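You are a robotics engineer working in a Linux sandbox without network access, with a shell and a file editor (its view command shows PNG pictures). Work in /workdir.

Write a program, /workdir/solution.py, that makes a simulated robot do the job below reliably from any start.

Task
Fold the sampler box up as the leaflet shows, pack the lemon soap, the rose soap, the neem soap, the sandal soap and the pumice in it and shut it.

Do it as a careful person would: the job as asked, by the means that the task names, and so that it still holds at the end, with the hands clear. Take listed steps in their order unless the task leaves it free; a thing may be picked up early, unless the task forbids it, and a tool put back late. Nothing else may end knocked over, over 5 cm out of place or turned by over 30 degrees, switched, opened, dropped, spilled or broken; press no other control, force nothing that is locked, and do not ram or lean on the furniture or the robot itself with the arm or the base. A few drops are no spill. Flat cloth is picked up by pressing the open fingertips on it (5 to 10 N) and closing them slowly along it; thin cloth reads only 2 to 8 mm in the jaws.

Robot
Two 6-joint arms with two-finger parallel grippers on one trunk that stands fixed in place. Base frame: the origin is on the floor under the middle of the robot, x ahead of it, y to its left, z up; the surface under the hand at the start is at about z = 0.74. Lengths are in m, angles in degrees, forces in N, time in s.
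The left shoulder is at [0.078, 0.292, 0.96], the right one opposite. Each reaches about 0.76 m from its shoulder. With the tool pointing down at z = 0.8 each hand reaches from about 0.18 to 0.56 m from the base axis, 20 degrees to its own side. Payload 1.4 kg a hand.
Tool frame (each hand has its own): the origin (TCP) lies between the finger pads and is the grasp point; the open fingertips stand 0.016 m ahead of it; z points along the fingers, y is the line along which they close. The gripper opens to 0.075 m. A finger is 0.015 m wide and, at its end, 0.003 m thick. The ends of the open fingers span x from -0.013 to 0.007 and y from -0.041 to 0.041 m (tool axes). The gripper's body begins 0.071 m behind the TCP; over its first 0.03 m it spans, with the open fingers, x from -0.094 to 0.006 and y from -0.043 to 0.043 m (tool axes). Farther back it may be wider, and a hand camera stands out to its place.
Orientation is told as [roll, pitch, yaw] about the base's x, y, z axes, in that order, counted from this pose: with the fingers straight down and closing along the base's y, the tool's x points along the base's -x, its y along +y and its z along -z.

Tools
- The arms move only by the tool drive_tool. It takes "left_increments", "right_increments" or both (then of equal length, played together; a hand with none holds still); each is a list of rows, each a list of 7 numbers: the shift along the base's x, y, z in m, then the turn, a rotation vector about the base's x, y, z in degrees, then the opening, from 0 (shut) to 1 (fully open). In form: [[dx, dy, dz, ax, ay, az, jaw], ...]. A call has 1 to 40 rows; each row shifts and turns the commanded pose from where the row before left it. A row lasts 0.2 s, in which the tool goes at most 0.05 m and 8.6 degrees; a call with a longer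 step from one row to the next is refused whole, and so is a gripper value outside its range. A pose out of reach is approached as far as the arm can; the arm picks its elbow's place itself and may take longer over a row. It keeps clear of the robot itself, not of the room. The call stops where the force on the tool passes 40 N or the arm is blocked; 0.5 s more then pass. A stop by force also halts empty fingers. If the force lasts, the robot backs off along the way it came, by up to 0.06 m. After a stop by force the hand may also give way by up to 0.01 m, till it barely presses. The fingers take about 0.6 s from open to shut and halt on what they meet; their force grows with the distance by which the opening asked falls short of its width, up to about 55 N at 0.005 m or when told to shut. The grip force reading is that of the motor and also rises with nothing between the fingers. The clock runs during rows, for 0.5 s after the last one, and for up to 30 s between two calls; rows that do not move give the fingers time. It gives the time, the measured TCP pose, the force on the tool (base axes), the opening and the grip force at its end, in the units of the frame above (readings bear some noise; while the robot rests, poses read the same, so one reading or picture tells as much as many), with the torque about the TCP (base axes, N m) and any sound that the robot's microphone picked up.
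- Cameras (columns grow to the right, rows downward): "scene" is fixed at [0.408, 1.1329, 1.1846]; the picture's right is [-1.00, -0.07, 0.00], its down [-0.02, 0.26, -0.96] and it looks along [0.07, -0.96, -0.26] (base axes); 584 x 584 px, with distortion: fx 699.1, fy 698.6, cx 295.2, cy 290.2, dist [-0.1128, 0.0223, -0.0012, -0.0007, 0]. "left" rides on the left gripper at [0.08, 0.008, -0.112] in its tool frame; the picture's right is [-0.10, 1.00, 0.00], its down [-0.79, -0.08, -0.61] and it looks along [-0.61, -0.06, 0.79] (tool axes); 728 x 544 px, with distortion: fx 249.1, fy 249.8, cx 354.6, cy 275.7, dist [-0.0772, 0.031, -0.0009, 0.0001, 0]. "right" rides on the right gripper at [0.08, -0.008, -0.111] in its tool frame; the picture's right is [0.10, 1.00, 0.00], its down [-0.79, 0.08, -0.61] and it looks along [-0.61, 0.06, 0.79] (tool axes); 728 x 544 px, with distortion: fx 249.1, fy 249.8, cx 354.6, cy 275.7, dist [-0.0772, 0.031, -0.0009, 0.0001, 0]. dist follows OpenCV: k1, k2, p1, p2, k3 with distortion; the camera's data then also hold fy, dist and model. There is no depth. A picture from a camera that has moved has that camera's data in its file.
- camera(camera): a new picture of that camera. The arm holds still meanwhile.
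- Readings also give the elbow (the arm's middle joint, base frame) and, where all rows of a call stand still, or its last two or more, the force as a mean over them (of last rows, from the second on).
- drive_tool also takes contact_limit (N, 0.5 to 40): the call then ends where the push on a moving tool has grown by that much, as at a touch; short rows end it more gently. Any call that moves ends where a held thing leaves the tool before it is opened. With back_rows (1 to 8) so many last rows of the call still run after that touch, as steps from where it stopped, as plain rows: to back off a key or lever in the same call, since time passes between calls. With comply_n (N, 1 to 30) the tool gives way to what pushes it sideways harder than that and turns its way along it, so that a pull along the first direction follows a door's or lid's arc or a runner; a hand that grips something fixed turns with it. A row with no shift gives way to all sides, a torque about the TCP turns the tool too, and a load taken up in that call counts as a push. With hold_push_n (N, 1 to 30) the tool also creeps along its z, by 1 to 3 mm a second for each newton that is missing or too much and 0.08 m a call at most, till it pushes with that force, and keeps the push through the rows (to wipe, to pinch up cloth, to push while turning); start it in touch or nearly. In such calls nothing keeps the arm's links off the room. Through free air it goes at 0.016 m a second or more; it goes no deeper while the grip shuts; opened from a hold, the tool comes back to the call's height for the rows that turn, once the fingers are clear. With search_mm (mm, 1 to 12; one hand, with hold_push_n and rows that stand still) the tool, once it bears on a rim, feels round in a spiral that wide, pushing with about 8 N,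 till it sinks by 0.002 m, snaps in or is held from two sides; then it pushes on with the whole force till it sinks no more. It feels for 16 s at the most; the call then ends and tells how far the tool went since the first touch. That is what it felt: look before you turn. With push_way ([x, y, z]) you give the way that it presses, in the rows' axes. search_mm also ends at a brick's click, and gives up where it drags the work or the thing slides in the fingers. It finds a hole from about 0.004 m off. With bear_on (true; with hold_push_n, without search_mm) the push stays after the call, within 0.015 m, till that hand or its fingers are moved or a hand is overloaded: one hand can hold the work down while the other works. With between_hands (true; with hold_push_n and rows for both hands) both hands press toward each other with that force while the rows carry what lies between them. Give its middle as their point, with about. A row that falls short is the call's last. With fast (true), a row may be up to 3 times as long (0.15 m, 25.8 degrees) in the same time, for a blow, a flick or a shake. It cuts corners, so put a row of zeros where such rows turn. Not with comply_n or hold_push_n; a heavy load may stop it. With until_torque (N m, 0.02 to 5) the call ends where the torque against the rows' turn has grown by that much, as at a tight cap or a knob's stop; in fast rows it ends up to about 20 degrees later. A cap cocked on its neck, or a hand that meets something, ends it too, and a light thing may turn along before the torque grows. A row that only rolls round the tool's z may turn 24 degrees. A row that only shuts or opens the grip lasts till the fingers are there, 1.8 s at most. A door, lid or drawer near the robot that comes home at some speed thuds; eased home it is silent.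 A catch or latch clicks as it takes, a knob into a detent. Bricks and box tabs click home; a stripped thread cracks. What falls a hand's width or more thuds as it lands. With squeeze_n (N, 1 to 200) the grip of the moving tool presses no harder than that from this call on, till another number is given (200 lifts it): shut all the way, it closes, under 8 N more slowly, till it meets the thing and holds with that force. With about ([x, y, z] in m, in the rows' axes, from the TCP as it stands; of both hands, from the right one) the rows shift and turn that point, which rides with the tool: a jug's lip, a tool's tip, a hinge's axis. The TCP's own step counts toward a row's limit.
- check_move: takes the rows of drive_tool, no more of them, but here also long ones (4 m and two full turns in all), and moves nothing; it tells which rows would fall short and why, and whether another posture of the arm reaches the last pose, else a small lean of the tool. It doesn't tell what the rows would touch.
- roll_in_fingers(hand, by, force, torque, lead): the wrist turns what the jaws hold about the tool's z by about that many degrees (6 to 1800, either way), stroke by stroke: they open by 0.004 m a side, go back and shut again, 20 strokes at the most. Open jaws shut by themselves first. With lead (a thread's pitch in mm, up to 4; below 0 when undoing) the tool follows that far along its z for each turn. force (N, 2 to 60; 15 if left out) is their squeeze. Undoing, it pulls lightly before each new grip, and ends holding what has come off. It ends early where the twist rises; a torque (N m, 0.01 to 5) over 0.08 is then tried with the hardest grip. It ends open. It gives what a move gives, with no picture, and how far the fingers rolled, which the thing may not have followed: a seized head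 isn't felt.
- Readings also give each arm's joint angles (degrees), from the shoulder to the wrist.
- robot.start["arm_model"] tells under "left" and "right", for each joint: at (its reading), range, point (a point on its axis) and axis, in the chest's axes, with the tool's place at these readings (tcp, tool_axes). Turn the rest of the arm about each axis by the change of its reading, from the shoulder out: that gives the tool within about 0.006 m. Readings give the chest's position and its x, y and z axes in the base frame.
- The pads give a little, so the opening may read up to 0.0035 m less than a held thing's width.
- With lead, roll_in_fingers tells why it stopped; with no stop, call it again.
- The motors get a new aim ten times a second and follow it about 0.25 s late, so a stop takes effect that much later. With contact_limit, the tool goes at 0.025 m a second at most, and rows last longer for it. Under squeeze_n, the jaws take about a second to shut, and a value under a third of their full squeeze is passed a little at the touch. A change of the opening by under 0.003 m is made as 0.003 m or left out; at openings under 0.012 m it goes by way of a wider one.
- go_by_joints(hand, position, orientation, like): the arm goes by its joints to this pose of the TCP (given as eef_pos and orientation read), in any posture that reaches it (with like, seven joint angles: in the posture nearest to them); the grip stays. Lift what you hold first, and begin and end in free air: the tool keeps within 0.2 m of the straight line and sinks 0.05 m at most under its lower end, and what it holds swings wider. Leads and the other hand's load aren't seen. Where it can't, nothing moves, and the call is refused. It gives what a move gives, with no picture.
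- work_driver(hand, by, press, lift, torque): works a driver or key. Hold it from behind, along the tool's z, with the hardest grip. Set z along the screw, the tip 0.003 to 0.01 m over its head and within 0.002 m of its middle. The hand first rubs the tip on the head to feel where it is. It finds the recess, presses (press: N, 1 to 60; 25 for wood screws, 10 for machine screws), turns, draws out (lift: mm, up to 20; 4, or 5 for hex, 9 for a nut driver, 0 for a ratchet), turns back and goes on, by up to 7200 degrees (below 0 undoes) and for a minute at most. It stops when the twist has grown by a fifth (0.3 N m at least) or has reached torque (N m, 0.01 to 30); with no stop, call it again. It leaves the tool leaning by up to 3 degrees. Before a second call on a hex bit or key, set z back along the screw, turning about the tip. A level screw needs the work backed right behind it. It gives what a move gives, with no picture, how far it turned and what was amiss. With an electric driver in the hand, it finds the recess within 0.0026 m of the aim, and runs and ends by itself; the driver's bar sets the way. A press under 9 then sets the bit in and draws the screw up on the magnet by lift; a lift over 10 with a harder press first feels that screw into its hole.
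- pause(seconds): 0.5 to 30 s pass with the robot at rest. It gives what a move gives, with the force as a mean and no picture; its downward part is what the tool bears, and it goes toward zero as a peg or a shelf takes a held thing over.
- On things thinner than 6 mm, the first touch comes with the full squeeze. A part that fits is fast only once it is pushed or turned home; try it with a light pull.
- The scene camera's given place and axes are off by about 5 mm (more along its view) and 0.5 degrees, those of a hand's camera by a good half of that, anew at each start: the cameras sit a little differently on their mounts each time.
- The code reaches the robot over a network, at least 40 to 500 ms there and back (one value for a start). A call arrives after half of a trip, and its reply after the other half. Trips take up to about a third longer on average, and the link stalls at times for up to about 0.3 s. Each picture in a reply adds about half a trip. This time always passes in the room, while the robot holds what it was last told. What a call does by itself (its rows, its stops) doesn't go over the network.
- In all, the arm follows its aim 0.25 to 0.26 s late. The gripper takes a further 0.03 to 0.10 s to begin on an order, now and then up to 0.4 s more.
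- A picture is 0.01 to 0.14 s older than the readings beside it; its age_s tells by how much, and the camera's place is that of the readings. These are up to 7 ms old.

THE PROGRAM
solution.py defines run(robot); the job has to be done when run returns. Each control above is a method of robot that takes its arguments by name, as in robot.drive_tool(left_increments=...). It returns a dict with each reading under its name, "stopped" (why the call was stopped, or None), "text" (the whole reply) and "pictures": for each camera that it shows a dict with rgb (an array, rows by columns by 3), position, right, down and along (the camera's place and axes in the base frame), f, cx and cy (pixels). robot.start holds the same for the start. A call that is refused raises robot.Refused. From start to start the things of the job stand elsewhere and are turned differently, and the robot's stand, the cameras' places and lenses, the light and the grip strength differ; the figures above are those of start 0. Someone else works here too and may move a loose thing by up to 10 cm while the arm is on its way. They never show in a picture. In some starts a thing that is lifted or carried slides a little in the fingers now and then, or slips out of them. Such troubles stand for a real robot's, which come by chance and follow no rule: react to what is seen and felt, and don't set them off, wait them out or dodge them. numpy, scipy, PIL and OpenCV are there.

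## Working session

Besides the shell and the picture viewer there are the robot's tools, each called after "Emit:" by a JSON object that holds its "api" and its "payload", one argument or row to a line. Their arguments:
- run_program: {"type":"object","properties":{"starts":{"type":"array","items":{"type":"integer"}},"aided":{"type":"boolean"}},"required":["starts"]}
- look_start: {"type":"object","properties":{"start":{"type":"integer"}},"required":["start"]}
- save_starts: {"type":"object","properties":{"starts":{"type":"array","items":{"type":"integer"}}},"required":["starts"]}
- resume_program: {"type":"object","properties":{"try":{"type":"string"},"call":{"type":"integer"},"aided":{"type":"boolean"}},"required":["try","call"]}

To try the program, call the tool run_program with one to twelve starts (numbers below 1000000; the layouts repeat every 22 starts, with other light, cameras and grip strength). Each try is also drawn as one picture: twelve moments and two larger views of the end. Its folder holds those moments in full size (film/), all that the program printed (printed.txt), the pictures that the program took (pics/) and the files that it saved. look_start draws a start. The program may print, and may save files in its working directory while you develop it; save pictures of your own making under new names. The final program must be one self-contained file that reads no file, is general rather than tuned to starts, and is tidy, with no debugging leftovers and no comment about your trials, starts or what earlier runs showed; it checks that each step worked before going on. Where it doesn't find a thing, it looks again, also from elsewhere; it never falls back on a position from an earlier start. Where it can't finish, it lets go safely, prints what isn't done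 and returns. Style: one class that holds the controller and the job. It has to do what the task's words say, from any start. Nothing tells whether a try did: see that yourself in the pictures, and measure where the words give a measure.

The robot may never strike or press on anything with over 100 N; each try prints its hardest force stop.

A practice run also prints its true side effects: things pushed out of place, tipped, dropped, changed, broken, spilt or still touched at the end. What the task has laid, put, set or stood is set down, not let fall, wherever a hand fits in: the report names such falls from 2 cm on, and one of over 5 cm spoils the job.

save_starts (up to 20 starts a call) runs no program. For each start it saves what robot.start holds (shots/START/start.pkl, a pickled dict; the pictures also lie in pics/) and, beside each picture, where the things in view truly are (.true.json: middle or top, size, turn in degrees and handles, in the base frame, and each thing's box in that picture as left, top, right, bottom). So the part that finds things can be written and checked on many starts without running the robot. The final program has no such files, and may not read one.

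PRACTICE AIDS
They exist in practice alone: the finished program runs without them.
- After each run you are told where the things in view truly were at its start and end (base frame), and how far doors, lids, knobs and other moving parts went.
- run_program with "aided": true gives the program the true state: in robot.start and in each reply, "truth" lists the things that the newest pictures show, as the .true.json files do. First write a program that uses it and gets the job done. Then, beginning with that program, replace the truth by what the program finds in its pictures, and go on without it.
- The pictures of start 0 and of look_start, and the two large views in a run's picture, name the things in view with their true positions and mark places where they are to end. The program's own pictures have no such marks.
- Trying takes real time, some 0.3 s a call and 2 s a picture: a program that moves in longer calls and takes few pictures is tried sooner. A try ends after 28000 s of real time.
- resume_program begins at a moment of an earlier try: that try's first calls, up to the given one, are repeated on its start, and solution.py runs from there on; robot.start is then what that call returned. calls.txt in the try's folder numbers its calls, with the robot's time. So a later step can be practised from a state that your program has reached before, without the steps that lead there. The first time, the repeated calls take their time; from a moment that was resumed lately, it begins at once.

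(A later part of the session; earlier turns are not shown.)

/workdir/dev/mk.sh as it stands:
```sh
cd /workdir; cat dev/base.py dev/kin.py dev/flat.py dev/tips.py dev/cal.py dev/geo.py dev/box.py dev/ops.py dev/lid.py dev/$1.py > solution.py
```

```bash
cd /workdir && wc -l prog/* && cat mk.sh && cat prog/d_ctl*
```

```text
  318 prog/a_geo.py
  249 prog/b_see.py
  143 prog/c_find.py
  404 prog/d_ctl.py
  301 prog/e_table.py
  205 prog/f_tray.py
  203 prog/g_lid.py
   71 prog/h_job.py
 1894 total
#!/bin/sh
# mk.sh            -> final solution.py
# mk.sh FILE [run call] -> development build with dev/FILE.py as the experiment
cd /workdir; cat prog/[a-y]_*.py > solution.py
if [ -n "$1" ]; then cat dev/harness.py dev/$1.py >> solution.py
  if [ -n "$2" ]; then echo "RESUME = ('$2', $3)" >> solution.py; else echo "RESUME = None" >> solution.py; fi
fi
python3 -m py_compile solution.py
# ---------------------------------------------------------------- the robot and the job

# Where a point of the tool is to go, in the box's axes, and the force with which it is to push there.
Way = namedtuple('Way', 'place axes jaw point push', defaults=(PAD, None))
# A pose of the tool in the terms of the robot's readings.
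Goal = namedtuple('Goal', 'p R jaw')
# How a hand takes a soap: by its ends or by its sides, and how well it can.
Grip = namedtuple('Grip', 'ease s name by_ends yaw pitch')
# The soaps' places in the box, and whether the hand holds them by their ends there.
SLOTS = [(25, 43, False), (25, -43, False), (25, 0, False), (-27, 31, True), (-27, -31, True)]
BLANK = np.vstack(SLABS)
CAMERA_MODES = {0: slice(20, 26), 1: slice(26, 43), -1: slice(43, 60)}
LOCAL_ERROR = vec(2, 2, 1.5, 0.25, 0.25, 0.25)
PLAY = vec(0.5, 0.5, 0.4, 0.15, 0.15, 0.12)
FRONT_EDGE = vec(-65.5, 0, 1)


def likeness(a, b):
    """How alike the arm's local errors are at two sets of joint angles."""
    return np.exp(-0.5 * ((np.array(a)[:, None] - np.array(b)) ** 2).sum(2) / 25 ** 2)


def within_limits(s, goal, point):
    """The goal, turned about a point of the tool as far as it takes to keep the wrist's joints off their limits."""
    for _ in range(8):
        q = inverse(s, goal.p, goal.R)[0]
        excess = q - np.clip(q, JOINT_LOW + 1.5, JOINT_HIGH - 1.5)
        if np.abs(excess[3:]).max() < 0.2:
            break
        R = forward(s, q - excess * (0, 0, 0, 0.35, 1, 1))[1]
        goal = Goal(goal.p + (goal.R - R) @ point, R, goal.jaw)
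    return goal


def shifted(way, x=0, y=0, z=0):
    return way._replace(place=way.place + vec(x, y, z), push=None)


def backed(way, by):
    return shifted(way, *(-by * way.axes[:, 2]))


def on(frame, way):
    """A way point given in a frame of its own, in the box's axes."""
    origin, R = frame
    return way._replace(place=origin + R @ way.place, axes=R @ way.axes, push=None if way.push is None else R @ way.push)


def wing_grip(s, frame, fold=0, jaw=0, out=0, along=62, lean=50, upright_by=0, under=0):
    """The hand at a wing that is folded so far; out < -12 takes it over the crease, onto the lid itself."""
    R = Rx(s * fold)
    place = vec(along, s * 77, -under) + R @ (0, s * (12 + out), 0)
    return on(frame, Way(place, R @ Ry(90 - upright_by) @ sideways(s, lean), jaw))


def flap_grip(s, frame, fold=0, jaw=0, out=0):
    R = Ry(90 - fold) @ sideways(s, 55)
    return on(frame, Way(119.2 * EX + Ry(-fold) @ (12, s * 48, 0) - out * R[:, 2], R, jaw))


class BoxFolder:
    """Keeps one joint estimate of the box's pose and folds and of the arms' and cameras' errors, and works by it."""

    def __init__(self, robot):
        self.robot, self.reading = robot, robot.start
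        self.goal = {s: Goal(*self.read_pose(s), min(75, self.width(s))) for s in SIDES}
        self.state = np.r_[400, np.zeros(59)]
        self.spread = np.diag(np.r_[np.ones(6), np.full(14, 0.5), 5, 5, 5, 0.5, 0.5, 0.5, np.ones(34)] ** 2)
        self.visited = {s: SimpleNamespace(q=[], columns=[], whiten=None) for s in SIDES}
        self.mounts, self.recent = {s: [] for s in SIDES}, []
        self.origin, self.axes = vec(400, 0, 0), np.eye(3)
        self.soaps, self.packed, self.held, self.laid_aside = {}, {}, {}, []
        self.near_edge = self.left_edge = self.clutter = self.work_y = None
        self.far, self.clicks, self.locked = 1, 0, False

    # ------------------------------------------------------------ readings and estimates

    def call(self, tool, **arguments):
        reply = getattr(self.robot, tool)(**arguments)
        if tool != 'camera':
            self.reading = reply
        self.clicks += reply['text'].partition('heard:')[2].count('click')
        return reply

    def read_pose(self, s):
        R = Rotation.from_euler('xyz', self.reading[HAND[s] + '_orientation'], degrees=True).as_matrix()
        return np.array(self.reading[HAND[s] + '_eef_pos']) * 1000 - TABLE, R @ DOWN

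    def width(self, s):
        return self.reading[HAND[s] + '_gripper_width'] * 1000

    def error_map(self, s, q):
        """The matrix that gives a tool's pose error from the state, and the share of it that no picture has told."""
        M = np.zeros((6, len(self.state)))
        M[:, CAMERA_MODES[s]] = error_modes(s, q)
        visited = self.visited[s]
        if not visited.q:
            return M, 1.0
        weights = visited.whiten @ likeness(visited.q, [q])[:, 0]
        M[:, visited.columns] = np.kron(weights, np.diag(LOCAL_ERROR))
        return M, max(0, 1 - weights @ weights)

    def visit(self, s, q):
        """Adds the local error at a new posture to the state."""
        if self.error_map(s, q)[1] > 0.08:
            visited = self.visited[s]
            visited.q.append(q)
            visited.columns += range(len(self.state), len(self.state) + 6)
            visited.whiten = np.linalg.inv(np.linalg.cholesky(likeness(visited.q, visited.q)))
            self.state, self.spread = np.r_[self.state, np.zeros(6)], block_diag(self.spread, np.eye(6))

    def true_pose(self, s, p, R):
        error = self.error_map(s, inverse(s, p, R)[0])[0] @ self.state
        return p + error[:3], turn(error[3:]) @ R

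    def tip(self, s, point=PAD):
        """Where a point of the tool is, in the box's axes."""
        p, R = self.true_pose(s, *self.read_pose(s))
        return self.axes.T @ (p + R @ point - self.origin)

    def arm(self, s, q=None, jaw=None):
        q = inverse(s, *self.read_pose(s))[0] if q is None else q
        return arm_solids(s, q, *self.true_pose(s, *forward(s, q)), self.width(s) if jaw is None else jaw)

    def angle(self, *fold):
        return self.state[5 + FOLDS.index(fold if len(fold) > 1 else fold[0])]

    def sure(self, fold):
        return fold == 'base' or self.spread[(5 + FOLDS.index(fold),) * 2] < 16.1

    def folded(self, fold, least):
        return self.sure(fold) and self.angle(fold) > least

    def reset(self, i, value, sigma):
        self.state[i], self.spread[i], self.spread[:, i] = value, 0, 0
        self.spread[i, i], self.recent = sigma ** 2, []

    def expect(self, fold, angle, sigma):
        self.reset(5 + FOLDS.index(fold), angle, sigma)

    def doubt(self, shift=3, heading=2, lean=0.4):
        """The box has been touched: it lies on the table, about where it was."""
        for i, sigma in ((0, shift), (1, shift), (5, heading)):
            self.spread[i, i] += sigma ** 2
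        for i, sigma in ((2, lean), (3, lean), (4, lean)):
            self.reset(i, 0, sigma)

    def reframe(self):
        """Lays the box's axes where the tray stands, or would stand if it weren't tipped over its front edge."""
        self.axes = Rz(self.state[5])
        self.origin = (self.state[:3] + self.axes @ (Ry(self.state[4]) @ FRONT_EDGE - FRONT_EDGE)) * (1, 1, 0)

    # ------------------------------------------------------------ looking

    def picture(self, s):
        """A new picture of a hand's camera, or of the scene camera (s = 0), with what is known of its error."""
        name = HAND.get(s, 'scene')
        view = make_view(self.call('camera', camera=name)['pictures'][name])
        view.pivot, view.noise = view.eye, 0.3 * PLAY
        view.errors = np.eye(len(self.state))[CAMERA_MODES[0]]
        if s:
            view.pivot, R = self.read_pose(s)
            if self.width(s) > 70 and len(self.mounts[s]) < 9:
                offset = find_fingertips(view, view.pivot, R, self.width(s))
                self.mounts[s] += [offset] if offset is not None and np.abs(offset).max() < 12 else []
            if self.mounts[s]:
                view.eye = view.eye - R @ np.median(self.mounts[s], 0)
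            q = inverse(s, view.pivot, R)[0]
            self.visit(s, q)
            view.errors, untold = self.error_map(s, q)
            view.noise = np.sqrt(PLAY ** 2 + untold * LOCAL_ERROR ** 2)
        aimed = self.aimed(view)
        screen_off(aimed, [BEAM], 8)
        for hand in SIDES:
            solids = self.arm(hand)
            margin = 1 if hand == s else 6 if len(self.visited[hand].q) > 2 else 20
            screen_off(aimed, solids[:-5] if hand == s else solids, margin)
        return view

    def aimed(self, view):
        return moved(view, view.errors @ self.state[:view.errors.shape[1]], view.pivot)

    def fit(self, view):
        """The estimate as it would be after a picture, and how well the picture's edges match each panel."""
        G = np.vstack([np.eye(20, len(self.state)), view.errors])
        prior, spread = G @ self.state, G @ self.spread @ G.T + np.diag(np.r_[np.full(20, 0.02), view.noise] ** 2)
        found, information, hits, shown = track(view, view.pivot, prior, spread, [self.aimed(v) for v in self.recent])
        stiffness = np.linalg.inv(spread)
        gain = self.spread @ G.T @ stiffness
        spread = self.spread - gain @ (spread - np.linalg.inv(information)) @ gain.T
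        return SimpleNamespace(state=self.state + gain @ (found - prior), spread=(spread + spread.T) / 2, hits=hits,
                               shown=shown, surprise=(found - prior) @ stiffness @ (found - prior))

    def learn(self, view):
        """Takes in what a picture tells of the box. False where the box isn't where it was expected."""
        view.fit = fit = self.fit(view)
        amiss = np.flatnonzero(fit.hits[1:] < 0.4 * fit.shown[1:] - 2.5) + 1
        worst = amiss[np.argsort((fit.hits - fit.shown)[amiss])].tolist()
        for suspects in (worst[:1], worst[1:2], worst)[:len(worst) * (fit.hits.sum() > 30)]:
            spread = self.spread
            self.spread = spread.copy()
            for k in np.flatnonzero(CARRIED[:, suspects].any(1)):
                self.spread[5 + k, 5 + k] += (45 if k in suspects else 3) ** 2
            again, self.spread = self.fit(view), spread
            if again.hits.sum() > fit.hits.sum() + 8:
                view.fit = fit = again
                break
        if fit.hits.sum() < max(20, 0.7 * fit.shown.sum()) or fit.surprise > 90:
            return False
        self.state, self.spread, self.recent = fit.state, fit.spread, self.recent[-2:] + [view]
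        return True

    def recover(self, view, headings):
        """Looks for the box all over a picture, as after someone has moved it."""
        before = self.state.copy(), self.spread.copy()
        found, score = search_box(self.aimed(view), self.state, headings)
        if score > 0.2:
            for i, sigma in enumerate((10, 12, 0.5, 0.5, 0.5, 4)):
                self.reset(i, found[i], sigma)
            if self.learn(view) and view.fit.hits.sum() > 40:
                return True
        self.state, self.spread = before
        return False

    def find_lid(self, view):
        """Looks for the lid at all its angles: first by the box's silhouette, then by its edges."""
        def matched(angles, sigma=3.9):
            self.expect('back', angles[0], sigma)
            self.expect('lid', angles[1], sigma)
            return self.fit(view).hits.sum()

        back, lid, doubt = lid_by_silhouette(self.aimed(view), self.state)
        if doubt < 12:
            near = [(min(back + a, 90), lid - 1.5 * a + b) for a in (0, -6, 6, -12, 12) for b in (0, -6, 6)]
            matched(max(near, key=matched))

    def look(self, s):
        """Updates the estimate from a new picture, and gives that picture if the box was found in it."""
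        view = self.picture(s)
        if self.locked and not (self.sure('back') and self.sure('lid')):
            self.find_lid(view)
        if self.learn(view) or self.recover(view, self.state[5] + np.arange(-42, 43, 6)):
            self.reframe()
            return view
        return None

    # ------------------------------------------------------------ moving

    def pose(self, s, way):
        """What a hand's readings are when it is at a way point."""
        wanted = self.axes @ way.axes
        place = self.origin + self.axes @ np.array(way.place, float) - wanted @ way.point
        p, R = place, wanted
        for _ in range(3):
            error = self.error_map(s, inverse(s, p, R)[0])[0] @ self.state
            p, R = place - error[:3], turn(-error[3:]) @ wanted
        return Goal(p, R, way.jaw)

    def aim(self, s, way):
        """The goal that takes a hand to a way point."""
        if isinstance(way, Goal):
            return within_limits(s, way, PAD)
        return self.pushing(s, within_limits(s, self.pose(s, way), way.point), way.push, way.point)

    def pushing(self, s, goal, force, point=PAD):
        """The goal beyond this one at which the soft joints exert a force (in the box's axes) there."""
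        q, margin = inverse(s, goal.p, goal.R)
        if force is None or margin < -10:
            return goal
        give = jacobian(s, q, point)[0] @ (self.axes @ np.array(force, float)) / JOINT_STIFFNESS
        return Goal(*forward(s, q + np.degrees(give)), goal.jaw)

    def move(self, paths, step=30, swing=7, **options):
        """Takes the hands along their paths together, in rows of at most step mm and swing degrees."""
        paths = {s: [self.aim(s, way) for way in ways] for s, ways in paths.items()}
        rows, at = {s: [] for s in paths}, {s: self.goal[s] for s in paths}
        for i in range(max(map(len, paths.values()))):
            to = {s: path[min(i, len(path) - 1)] for s, path in paths.items()}
            legs = {s: np.r_[to[s].p - at[s].p, turn_of(to[s].R @ at[s].R.T)] for s in paths}
            count = max(math.ceil(max(np.linalg.norm(leg[:3]) / step, np.linalg.norm(leg[3:]) / swing, 0.5))
                        for leg in legs.values())
            for s, leg in legs.items():
                jaws = np.clip(np.linspace(at[s].jaw, to[s].jaw, count + 1)[1:] / 75, 0, 1)
                rows[s] += [np.r_[leg[:3] / 1000 / count, leg[3:] / count, jaw].tolist() for jaw in jaws]
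            at = to
        for first in range(0, len(next(iter(rows.values()))), 40):
            reply = self.call('drive_tool', **{HAND[s] + '_increments': rows[s][first:first + 40] for s in rows},
                              **options)
            short = [s for s in SIDES if reply['stopped'] or f'{HAND[s]} hand out of reach' in reply['text']]
            if short:
                break
        self.goal.update(at)
        for s in short:
            self.goal[s] = Goal(*self.read_pose(s), self.goal[s].jaw)
        if 'left the tool' in (reply['stopped'] or ''):
            self.soaps.pop(self.held.pop(next(iter(paths)), None), None)
        if reply['stopped']:
            raise RuntimeError(reply['stopped'])
        if any(np.linalg.norm(self.goal[s].p - at[s].p) > 10 for s in short if s in at):
            raise RuntimeError('a hand could not reach its place')

    def pause(self, seconds):
        self.call('pause', seconds=seconds)

    def rise(self, s, by, jaw=None):
        goal = self.goal[s]
        self.move({s: [Goal(goal.p + by * EZ, goal.R, goal.jaw if jaw is None else jaw)]})

    def things(self, but=None):
        """The box's panels and the soaps that lie on the table."""
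        lying = self.soaps.keys() - self.packed.keys() - {but, *self.held.values()}
        return box_solids(self.state) + [soap_corners(self.soaps[name]) for name in lying]

    def room(self, s, q, jaw, obstacles):
        """How much nearer than wanted a hand at q comes to the box, the robot or what stands on the table."""
        solids = self.arm(s, q, jaw)
        as_read = arm_solids(s, q, *forward(s, q), jaw)
        load = [cuboid((-32, 32), (-32, 32), (-12, 18)) + solids[0].mean(0) - 8 * EZ] if s in self.held else []
        return vec(clearance(solids + load, obstacles.box, 15), clearance(solids, obstacles.arm, 25),
                   clearance(as_read, obstacles.robot, 18), min(45, *(solid[:, 2].min() for solid in solids + load)))

    def plan(self, s, goal):
        """Joint angles along a path to the goal that keeps clear of everything."""
        other = inverse(-s, *self.read_pose(-s))[0]
        obstacles = SimpleNamespace(box=self.things(), arm=self.arm(-s) + [BEAM],
                                    robot=arm_solids(-s, other, *forward(-s, other), self.width(-s)) + [BEAM])
        jaw, ends = max(goal.jaw, self.width(s)), [self.goal[s], goal]
        start, end = [inverse(s, e.p, e.R)[0] for e in ends]
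        wanted = np.minimum(self.room(s, start, jaw, obstacles), self.room(s, end, jaw, obstacles)) - 2
        lack = {}

        def leg(a, b):
            far = np.linalg.norm(forward(s, a)[0] - forward(s, b)[0])
            return np.linspace(a, b, 2 + int(max(np.abs(b - a).max() / 7, far / 40)))[1:]

        def lack_on(a, b):
            if (*a, *b) not in lack:
                lack[(*a, *b)] = max((wanted - self.room(s, q, jaw, obstacles)).max()
                                     for q in np.linspace(a, b, 2 * len(leg(a, b)) + 1)[1:])
            return lack[(*a, *b)]

        vias = []
        for e in ends:
            ways = [45 * EZ, -50 * e.R[:, 2], 100 * EZ, vec(0, s * 90, 30), vec(0, s * 140, 90), vec(-40, s * 60, 90)]
            vias.append([q for q, margin in (inverse(s, e.p + way, e.R) for way in ways) if margin > 1])
        routes = [[]] + [[q] for q in vias[0] + vias[1]] + [[a, b] for a in vias[0] for b in vias[1]]
        routes = [list(zip([start] + route, route + [end])) for route in routes]
        routes.sort(key=lambda route: sum(len(leg(a, b)) for a, b in route))
        best = next((route for route in routes if all(lack_on(a, b) <= 0 for a, b in route)), None)
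        best = best or min(routes, key=lambda route: max(lack_on(a, b) for a, b in route))
        return [q for a, b in best for q in leg(a, b)]

    def travel(self, s, way):
        """Takes a hand through free air to a way point, and lets it come to rest."""
        goal = self.aim(s, way)
        if inverse(s, goal.p, goal.R)[1] < -2:
            raise RuntimeError('a place is out of reach')
        self.move({s: [Goal(*forward(s, q), goal.jaw) for q in self.plan(s, goal)] + [goal]}, step=48, swing=8.4)
        p, R = self.read_pose(s)
        if np.linalg.norm(p - goal.p) > 5 or np.linalg.norm(turn_of(R @ goal.R.T)) > 3:
            self.goal[s] = Goal(p, R, goal.jaw)
            self.move({s: [goal]})

    def park(self, s):
        """Takes a hand out of the way, to its own side."""
        place = vec(280, np.clip(self.origin[1] + s * 290, -380, 380), 150)
        if np.linalg.norm(self.goal[s].p - place) > 40:
            self.travel(s, Goal(place, upright(s * 25, 0, -s * 70), 75))

    def servo(self, paths, **options):
        """Moves as move does, then makes up for what the hands fell short under the load."""
        self.move(paths, **options)
        ends = {s: path[-1] for s, path in paths.items()}
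        lags = {s: np.clip((way.place - self.tip(s, way.point)) * (1.1, 1, 0.8), -8, 8) for s, way in ends.items()}
        self.move({s: [way._replace(place=way.place + lags[s])] for s, way in ends.items()}, **options)

    def approach(self, s, way):
        """Takes a hand to a way point near its work, and makes sure from there of where the box is."""
        self.travel(s, way)
        origin, heading = self.origin, self.state[5]
        if not self.look(s):
            raise RuntimeError('the box is not to be seen')
        if np.linalg.norm(self.origin - origin) > 25 or abs(self.state[5] - heading) > 8:
            raise RuntimeError('the box has been moved')

    def inspect(self, s):
        """Looks at the box, first with this hand, until all its folds are known."""
        for hand, u, lean in ((s, 0, 10), (-s, 0, 10), (s, -50, 25), (-s, -50, 25)):
            self.park(-hand)
            self.travel(hand, Way(vec(u, hand * 30, 110), sideways(hand, lean), 75))
            if self.look(hand) and all(self.sure(fold) for fold in FOLDS):
                return

    def repeat(self, done, step):
        for _ in range(3):
            if not done():
                step()
        if not done():
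            raise RuntimeError('a fold does not stay')

    def wing_in(self, s):
        return self.folded(('wing', s), 88)
```

```bash
cd /workdir && cat prog/f_tray* prog/g_lid*
```

```text
    # ------------------------------------------------------------ the tray

    def hold_down(self, s, u, v, lean=30):
        """Presses the card to the table with a shut hand. Gives its goal as a function of the side force to bear."""
        way = Way(vec(max(u, self.near_edge + 12 - self.origin[0]), s * v, 2), sideways(s, lean), 0, vec(4, 0, 16))
        self.park(-s)
        self.approach(s, shifted(way, z=80))
        self.move({s: [shifted(way, z=18), shifted(way, z=2)]})
        spot = self.aim(s, way)

        def brace(force=0, down=20):
            return self.pushing(s, spot, (0, force, -down), way.point)

        self.move({s: [brace(-2 * s)]}, step=5)
        self.doubt(1.5, 1)
        return brace

    def unhold(self, s, brace):
        goal = brace(down=0)
        self.move({s: [goal]}, step=6)
        self.move({s: [goal._replace(p=goal.p - 95 * goal.R[:, 2])]})
        self.doubt(4, 3)

    def raise_side(self, s):
        """Pries a side wall up by its edge, folds it far over and lets it spring back to upright."""
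        def at(v, z, lean=0, inward=0, up=0):
            return Way(vec(45, s * v, z), upright(s * lean), 0, vec(-2, -s * 2.5, 16), (0, -s * inward, up))

        def edge(a, lean, inward=0, up=0, below=0, r=49):
            c, n = cs(a)
            return at(81.5 + r * c + 1.5 * n, 1.5 + r * n - 1.5 * c - below, lean, inward, up)

        def face(a, force=0):
            return edge(a, 20, force * cs(a)[1], force * cs(a)[0], r=38)

        def by_pad(way):
            return Way(way.place - 75 * EX, upright(s * 4), 75, vec(-2, s * 37.5, 16), way.push)

        self.place_blank()
        brace, start = self.hold_down(-s, -30, 28, 35), self.angle('side', s)
        self.approach(s, by_pad(at(140, 35)) if start < 7 else at(141, 35 + 49 * cs(start)[1]))
        self.expect(('side', s), 90, 32)
        for end in SIDES:
            self.expect(('ear', s, end), -15, 14)
        if start < 7:
            self.move({s: [by_pad(at(136, 20)), by_pad(at(136, 5))]})
            self.move({s: [by_pad(at(*row)) for row in ((134, -1), (130.5, -1, 0, 2, -7), (130.5, -1, 0, 13, -7))],
                       -s: [brace(), brace(), brace(9 * s)]}, step=3)
            self.move({s: [by_pad(edge(a, 0, 13)) for a in (4, 12, 20, 26, 32)]}, step=1.3)
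            away = [by_pad(way) for way in (edge(30, 0, 2), at(130, 20), at(139, 18), at(141, 35))]
            self.move({s: away + [at(141, 35, 10)], -s: [brace()]}, step=8)
        self.move({s: [at(138, 1.5 + 30 * cs(max(0, start - 8))[1], 10)]}, step=10)
        if start < 40:
            self.move({s: [edge(max(7, start), 10, 3, 0, 5)], -s: [brace()]}, step=4)
            path = [edge(a, 10, 8, 1, 5) for a in (10, 20, 30, 40) if a > start]
            self.move({s: path, -s: [brace(6 * s)]}, step=2.5)
            if s * (path[-1].place - self.tip(s, path[-1].point))[1] > 14:
                self.expect(('side', s), 5, 8)
                raise RuntimeError('the finger slid off the edge')
        over = [(50, 10, 6, 0, 5), (60, 10, 5, 0, 6), (75, 10, 4, 0, 8), (85, 15, 4, 0, 11)]
        over = [edge(*row) for row in over if row[0] > start - 12] + [face(a, 4) for a in (100, 112, 124, 136)]
        self.move({s: over, -s: [brace(3 * s)]}, step=6)
        self.move({s: [face(a, 8) for a in (144, 152, 161)]}, step=3)
        self.pause(8)
        self.move({s: [face(a) for a in (140, 120, 100, 80, 60)] + [at(115, 75, 10)]}, step=15)
        self.unhold(-s, brace)
        self.inspect(s)

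    def fold_ear(self, s, end):
        """Sweeps an ear round with one finger, then folds it far over between the fingers and lets it spring back."""
        def sweep(a):
            c, n = cs(a)
            along, outward = vec(end * c, -s * n, 0), vec(end * n, s * c, 0)
            low = np.clip((75 - a) / 45, 0, 1) * (end > 0)
            R, jaw = upright(s * 25 * low), np.clip(1.8 * a - 80, 0, min(58, 132 - 0.7 * a))
            finger = finger_points(jaw, [-s]) @ R.T
            height = 33 - 19 * low - finger[0, 2]
            touch = foremost(finger[finger[:, 2] + height < 50], -outward)
            place = vec(end * 61, s * 81.5, 0) + (38 + 7 * low) * along + 1.5 * outward - touch
            return Way(vec(*place[:2], height), R, jaw, TIP, -np.clip(1 + a / 55, 0, 2.5) * outward)

        def fork(deep, jaw, force=0):
            return Way(vec(end * (front - deep), s * (82 - jaw / 2), 33), upright(), jaw, TIP, (-end * force, 0, 0))

        front = 78 if end < 0 else 66
        self.place_blank()
        brace, start = self.hold_down(-s, *((140, 60) if end < 0 else (-95, 45))), self.angle('ear', s, end)
        path = [sweep(a) for a in range(-60, 121, 15) if a > min(start, 95) - 30]
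        self.approach(s, shifted(path[0], 0, s * 10, 72 - path[0].place[2]))
        self.expect(('ear', s, end), 90, 45)
        self.expect(('side', s), 90, 5)
        self.move({s: [shifted(path[0])]})
        self.move({s: path}, step=7)
        self.move({s: [fork(26, 33.6, 3), fork(30, 28.7, 3)]}, step=5)
        deep = front - end * self.tip(s, TIP)[0]
        self.move({s: [fork(30, 4 + 0.53 * np.clip(deep, 20, 42), 3)]}, step=5)
        self.pause(6)
        self.move({s: [fork(28, 28), fork(20, 38), fork(14, 50)]}, step=12)
        self.rise(s, 45)
        self.unhold(-s, brace)
        self.inspect(s)

    def grip_side(self, s, stage, u, pitch):
        """Takes the box by a side wall to its place for a stage. Gives the hand's goal for tipping it forward."""
        way = Way(vec(u, s * 81.5, 23), upright(0, pitch), 34)
        self.park(-s)
        self.approach(s, shifted(way, z=62))
        self.move({s: [way]})
        self.pinch(s, way)
        self.state[:2], self.state[5] = (self.stage_x(stage, self.work_y), self.work_y), 0
        self.doubt(2, 1)
        self.reframe()
        self.move({s: [way._replace(jaw=0)]}, step=12, swing=4)
        spot, edge = self.aim(s, way), self.origin + self.axes @ FRONT_EDGE

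        def tipping(a, force=(0, 0, 0)):
            R = turn(-a * self.axes[:, 1])
            return self.pushing(s, Goal(edge + R @ (spot.p - edge), R @ spot.R, 0), force)

        return tipping

    def pinch(self, s, way):
        self.move({s: [way._replace(jaw=0)]}, squeeze_n=200)
        if not 1.2 < self.width(s) < 6:
            raise RuntimeError('the fingers missed the card')

    def unpinch(self, s, jaw=32):
        """Opens the fingers where they are and draws them back."""
        goal = Goal(*self.read_pose(s), jaw)
        self.move({s: [goal, goal, goal._replace(p=goal.p - 55 * goal.R[:, 2])]}, squeeze_n=200)

    def crease_front(self):
        """Tips the tray over the front crease, so that the front wall comes back with it and stands off the table."""
        s = -self.far
        tipping = self.grip_side(s, 'front', 0, 17)
        self.expect('front', 24, 12)
        self.move({s: [tipping(a, (0, 0, -5)) for a in range(5, 46, 5)]}, step=8)
        self.pause(4)
        self.move({s: [tipping(a, (0, 0, -3)) for a in range(40, -1, -5)] + [tipping(0, (0, 0, -10))]}, step=8)
        self.unpinch(s)
        self.doubt(8, 3, 1.5)
        self.inspect(-s)

    def lock_front(self):
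        """Raises the front wall, rolls its top and the inner wall over the ears and presses the tabs home."""
        s = self.far

        def outside(a, b, c, r):
            ways = [vec(-cs(t)[0], 0, cs(t)[1]) for t in (a, a + b, a + b + c, a + b + c - 90)]
            return vec(-64.5, s * 42, 1.5) + vec(49.1, 6.6, r, 1.5) @ ways, -ways[3]

        def finger(place, jaw=0, push=None, pitch=0):
            return Way(place, sideways(s, 23, pitch), jaw, vec(3, s * jaw / 2, 16), push)

        def lifting(a, force=2.5):
            place, inward = outside(a, 0, 0, 45.8)
            place = np.maximum(place - (4.7, 0, 13), (-999, -999, 2))
            return finger(place, 0, force * inward, -np.clip((a - 30) / 2, 0, 10))

        def rolling(b, c, pitch, jaw=None, force=4, a=90):
            place, inward = outside(a, max(b, top), c, 33)
            place = place - 2.5 * EX * (b + c < 85)
            return finger(place, (place[0] + 67.5) / cs(pitch)[0] if jaw is None else jaw, force * inward, pitch)

        def jaws(u, z, jaw, down=0):
            return Way(vec(u, s * 42, z), sideways(s, 23), jaw, vec(3, 0, 16), (0, 0, -down))

        tipping = self.grip_side(-s, 'front', 15, 12)
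        self.move({-s: [tipping(0, (0, 0, -15))]}, step=8)
        self.doubt(2, 1)
        front, top = self.angle('front'), min(self.angle('top'), 40)
        if self.folded('front', 78):
            self.approach(s, jaws(-54, 100, 40))
        else:
            angles = min(front, 55) - 8, *np.linspace(min(front, 55), 60, 4), 70, 80
            path = [lifting(a) if top < 15 else rolling(0, 5, -20, 0, 2, a) for a in angles]
            self.approach(s, shifted(path[0], -8, 0, 110 - path[0].place[2]))
            for fold, angle, sigma in (('front', 55, 20), ('top', 35, 25), ('inner', 5, 4)):
                self.expect(fold, angle, sigma)
            self.move({s: [shifted(path[0])]})
            self.move({s: path[1:] + [rolling(0, 0, -20, 0, 3)]}, step=6)
            rows = (15, 5, -24, 0), (28, 9, -28, 30), (40, 12, -28, 62), (55, 17, -28, 62), (65, 20, -28)
            self.move({s: [rolling(*row) for row in rows]}, step=4)
            self.move({s: [rolling(80, 25, -22, None, 5), rolling(85, 40, -12, None, 5), rolling(85, 55, 0, None, 0)]},
                      step=4, swing=4)
        for fold, angle, sigma in (('front', 85, 20), ('top', 72, 4), ('inner', 105, 4)):
            self.expect(fold, angle, sigma)
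        self.move({s: [jaws(-54, 20, 31), jaws(-54, 11, 31)]}, step=6)
        self.clicks = 0
        for squeeze in (15, 30, 200):
            self.move({s: [jaws(-58, 11, 0)]}, squeeze_n=squeeze)
        self.move({s: [jaws(-60, 10, 0, 15)]}, step=2)
        for squeeze, z in ((20, 10), (12, 9), (8, 8), (5, 7)):
            self.move({s: [jaws(-60, z, 0, 15)]}, squeeze_n=squeeze)
            if self.clicks >= 2:
                break
        self.locked = self.clicks > 0
        if self.locked:
            for fold, angle in zip(FOLDS, (0, 90, 81, 99, None, None, None, 90, 90, 90, None, 90, 90, 90, None)):
                if angle:
                    self.expect(fold, angle, 1.5)
        self.move({s: [jaws(-60, 9, 0), jaws(-60, 9, 30), jaws(-60, 90, 30)]}, squeeze_n=200)
        self.unpinch(-s)
        self.doubt(5, 2)
        self.inspect(s)
    # ------------------------------------------------------------ the lid

    def lid(self):
        """The lid's crease and axes, in the box's axes, as they are estimated."""
        k = FOLDS.index('lid')
        R, origin = [a[k] for a in panel_frames(self.state)]
        return self.axes.T @ (origin + R @ PANELS[k].crease - self.origin), self.axes.T @ R

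    def expect_lid(self, back, lid, sigma, tipped=0):
        """The tray and the lid have been put this way."""
        self.state[:3] = self.origin + self.axes @ (FRONT_EDGE - Ry(-tipped) @ FRONT_EDGE)
        self.doubt(4, 2, 1.5)
        self.state[2], self.state[4] = (FRONT_EDGE - Ry(-tipped) @ FRONT_EDGE)[2], -tipped
        self.expect('back', back, sigma)
        self.expect('lid', lid, sigma)

    def take_lid(self, s):
        """Tips the tray so that this hand can pinch the lid, and stands the lid upright."""
        back, lid = self.angle('back'), self.angle('lid')
        by_flap = self.angle('wing', s) > 15
        tipped = np.clip(90 - back - lid, 0, 45) if by_flap or back + lid < 45 else 0
        tipping = self.grip_side(-s, 'lid', 0, 17)
        self.move({-s: [tipping(a, (0, 0, -1)) for a in np.linspace(0, tipped, 5)]})
        self.expect_lid(back, lid, 3, tipped)

        def grip(frame, jaw=0, out=0, **more):
            if by_flap:
                return flap_grip(s, frame, self.angle('flap'), jaw, out)
            return wing_grip(s, frame, 0, jaw, out - 32, 52, 55, **more)

        self.approach(s, grip(self.lid(), 60, 85, upright_by=20, under=10))
        self.move({s: [grip(self.lid(), 60, upright_by=20, under=10)]})
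        back, lid, tipped = self.angle('back'), self.angle('lid'), -self.state[4]
        self.expect('back', 50, 20)
        self.expect('lid', 20, 10)
        if back < 20:
            self.move({s: [grip(lid_frame(back + 10, lid, tipped), 25, upright_by=10)]})
        self.pinch(s, grip(lid_frame(max(back, 20), lid, tipped)))
        self.move({s: [grip(lid_frame(b, lid, tipped)) for b in np.linspace(max(back, 20), 48, 4)]}, step=12)
        self.unpinch(-s)
        self.travel(-s, Way(vec(-20, -s * 200, 150), sideways(-s, 45, -10), 45))
        self.move({s: [grip(lid_frame(48 + 42 * t, lid, tipped * (1 - t))) for t in np.linspace(0, 1, 6)]})
        self.move({s: [grip(lid_frame(90, a)) for a in np.linspace(lid, 32, 4)]})
        self.pause(3)
        self.move({s: [grip(lid_frame(80, 32)), grip(lid_frame(62, 28))]}, step=15)
        self.expect_lid(59, 30, 3)

    def fold_wing(self, s):
        """Turns a wing in between the fingers, then presses it flat to the lid and lets it spring back to upright."""
        start = self.angle('wing', s)
        if start < 45:
            self.approach(s, wing_grip(s, self.lid(), start, 45, 60))
            frame = self.lid()
            self.expect(('wing', s), 60, 25)
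            self.move({s: [wing_grip(s, frame, start, 45)]})
            self.pinch(s, wing_grip(s, frame, start))
            self.move({s: [wing_grip(s, frame, a) for a in np.linspace(start, 105, 9)]})
            self.pause(3)
            self.move({s: [wing_grip(s, frame, 85), wing_grip(s, frame, 62)]}, swing=4)
            self.move({s: [wing_grip(s, frame, *row) for row in ((62, 30), (62, 30), (62, 30, 45), (30, 30, 70))]})
            self.expect_lid(self.angle('back'), self.angle('lid'), 3)

        def finger(v, n, jaw, force=(0, 0)):
            R = Ry(90) @ sideways(s, 60)
            return on(frame, Way(vec(62, s * v, n), R, jaw, vec(-5, np.sign(R[2, 1]) * jaw / 2, 16),
                                 vec(0, s * force[0], force[1])))

        def face(a, jaw=55, force=0, over=0):
            c, n = cs(a)
            return finger(77 + 28 * c + 1.5 * n, 28 * n + (over - 1.5) * c, jaw, (-force * n, force * c))

        frame = self.lid()
        self.approach(s, finger(135, 22, 55))
        frame = self.lid()
        self.expect(('wing', s), 101, 20)
        self.move({s: [finger(99, 22, 55)]})
        self.move({s: [face(62, 55, 2, 6), face(75, 55, 2, 8), face(90, 55, 2), face(105, 55, 3), face(120, 50, 3),
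                       finger(55, 22, 42, (-3, 0)), finger(46, 20, 36, (-2, 0))]}, step=6)
        self.move({s: [finger(46, 14, 22), finger(46, 4, 0)]}, step=4, squeeze_n=200)
        self.pause(4)
        self.move({s: [finger(48, 14, 19), finger(50, 20, 35), face(125, 45)]}, step=4)
        self.move({s: [face(a, 50) for a in (115, 105, 95, 85)]}, step=3)
        self.move({s: [finger(100, 28, 55), finger(140, 28, 55)]})
        self.expect_lid(self.angle('back'), self.angle('lid'), 3)
        self.look(s)

    def hand_over(self, s):
        """This hand takes the lid by its flap, and the other lets go."""
        self.approach(s, flap_grip(s, self.lid(), 0, 40, 65))
        frame = self.lid()
        self.move({s: [flap_grip(s, frame, 0, 40)]})
        self.pinch(s, flap_grip(s, frame))
        self.move({-s: [wing_grip(-s, frame, 0, jaw, out, 52, 55) for jaw, out in ((30, -32), (30, -32), (30, 55))]})
        self.expect_lid(self.angle('back'), self.angle('lid'), 3)

    def fold_flap(self, s):
        """Turns the flap in between the fingers while the other hand backs the lid, and lets the lid lean back."""
        def frame(t):
            return lid_frame(back + (38 - back) * t, lid + (22 - lid) * t)

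        def backing(t, force=0, up=34, v=55, off=1.5):
            R = Ry(90) @ sideways(-s, 57)
            return on(frame(t), Way(vec(up, -s * v, -off), R, 55, vec(-5, -np.sign(R[2, 1]) * 27.5, 16), force * EZ))

        back, lid, start = self.angle('back'), self.angle('lid'), self.angle('flap')
        self.travel(-s, backing(0, 0, 45, 135, 8))
        self.move({-s: [backing(0, 0, 40, 110, 8), backing(0, off=8)]})
        self.expect('flap', 57, 20)
        steps = np.linspace(0, 1, 9)[1:]
        self.move({s: [flap_grip(s, frame(t), start + (104 - start) * t) for t in steps],
                   -s: [backing(t, 1.2) for t in steps]})
        self.pause(3)
        self.move({s: [flap_grip(s, frame(1), 85), flap_grip(s, frame(1), 64)], -s: [backing(1)]}, swing=4)
        self.move({s: [flap_grip(s, frame(1), 64, 30, out) for out in (0, 0, 60)]})
        self.move({-s: [backing(1, off=8), backing(1, 0, 55, 135, 8)]})
        self.expect_lid(38, 20, 6)

    def fold_lid(self):
        """Stands the back wall up, then folds the wings and the flap in; one hand holds the lid all the while."""
        near, far = -self.far, self.far
        if self.wing_in(near):
            self.take_lid(near)
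        else:
            self.take_lid(far)
            self.repeat(lambda: self.wing_in(near), lambda: self.fold_wing(near))
            self.hand_over(near)
        self.repeat(lambda: self.wing_in(far), lambda: self.fold_wing(far))
        self.fold_flap(near)
        self.inspect(far)

    def shut_lid(self):
        """One hand brings the lid over by its flap and steers that inside; the other holds the lid, then the box."""
        s, tips = self.far, finger_points(0, length=0)

        def pushing(R, place, normal, force, off):
            lead = foremost(tips @ R.T, normal) * (1, 0, 1)
            return Way(place - (1.5 + off) * normal - lead, R, 0, TIP, force * normal)

        def on_flap(back, lid, flap, force=0, off=0):
            crease, L = lid_frame(back, lid)
            F, r = L @ Ry(-flap), np.interp(back + lid, (60, 110), (27, 17))
            return pushing(sideways(s, 45, -12), crease + L @ (119.2, s * 12, 0) + r * F[:, 0], F[:, 2], force, off)

        def on_lid(back, lid, force=0, off=0):
            crease, L = lid_frame(back, lid)
            return pushing(sideways(-s, 58, -3), crease + L @ (92, -s * 50, 0), L[:, 2], force, off)

        def fork(lid, flap, inward=0, down=0, up=0, front=None):
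            crease, L = lid_frame(89, lid)
            rear = crease + L @ (78, 0, -1.5)
            front = crease + L @ (119.2 * EX + Ry(-flap) @ (27, 0, -1.5)) if front is None else vec(front, 0, 55)
            span = rear - front
            R = sideways(s, 45, -math.degrees(math.atan2(span[2], span[0])))
            return Way((front + rear) / 2 + (0, s * 25, up), R, min(75, np.linalg.norm(span)), vec(4, 0, 16),
                       (inward, 0, -down))

        def stop(u, z=38, force=0):
            return Way(vec(u, s * 15, z), sideways(-s, 42, 18), 0, TIP, (-force, 0, 0))

        def angles():
            return vec(self.angle('back'), self.angle('lid'), self.angle('flap'))

        self.park(-s)
        self.approach(s, shifted(on_flap(*angles(), off=12), 0, s * 100, 20))
        end = np.maximum(angles() + (0, 0, 8), (74, 42, 0))
        self.move({s: [on_flap(*angles(), off=10)]})
        self.move({s: [on_flap(*row, min(1, 0.35 * i)) for i, row in enumerate(np.linspace(angles(), end, 9))]}, step=12)
        self.expect_lid(*end[:2], 10)
        self.expect('flap', end[2], 4)
        self.approach(-s, shifted(on_lid(*end[:2], off=12), 20, -s * 100, 0))
        back, lid, flap = angles()
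        if back + lid < 100:
            raise RuntimeError('the lid has slipped from the finger')
        self.move({-s: [on_lid(back, lid, off=12), on_lid(back, lid, 0.3)]}, step=20)
        self.move({-s: [on_lid(back + 3, lid + 4, 1)], s: [on_flap(back, lid, flap, off=14)]}, step=5)
        self.servo({-s: [on_lid(*row, 1.2) for row in np.linspace((back + 3, lid + 4), (89, 61), 4)]}, step=8)
        self.expect_lid(88, 60, 10)
        self.expect('flap', end[2] - 8, 4)
        self.approach(s, fork(63, 56, up=35))
        if angles()[:2].sum() < 135:
            raise RuntimeError('the lid has slipped from the finger')
        self.move({s: [fork(63, 56, up=8)]})
        self.move({s: [fork(63, 56, -0.5, 1)]}, step=4)
        self.move({-s: [on_lid(89, 61, off=12), stop(100, 85), stop(88)]})
        self.move({-s: [stop(72, force=0.5)]}, step=6)
        self.expect('lid', 88, 18)
        self.expect('back', 88, 10)
        self.expect('flap', 85, 15)
        self.servo({s: [fork(63, 68, 0.2, 1), fork(64, 80, 1, 1), fork(64, 92, 2, 1), fork(65, 105, 3.2, 1)],
                    -s: [stop(71, force=force) for force in (0.8, 1.4, 2.3, 3.3)]}, step=4)
        self.move({s: [fork(69, 105, 3.2, 1.5), fork(73, 103, 3.2, 1.5), fork(78, 0, 3.2, 3, front=-54)],
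                   -s: [stop(71, force=3.3)]}, step=3)
        self.move({s: [fork(80, 0, 1.5, 3.5, front=-58), fork(82, 0, 0, 3.5, front=-63)],
                   -s: [stop(71, force=1.5)]}, step=1.5)
        self.move({s: [fork(86, 0, 0, 3, front=-69), fork(90, 0, 0, 4, front=-73)]}, step=3)
        self.pause(4)
        self.move({-s: [stop(74), stop(90)]}, step=5)
        self.move({s: [fork(90, 0, front=-74), fork(90, 0, up=15, front=-74)]}, step=3)
        self.rise(s, 70)
        self.rise(-s, 90)
        self.doubt(5, 3)
        self.inspect(s)
```

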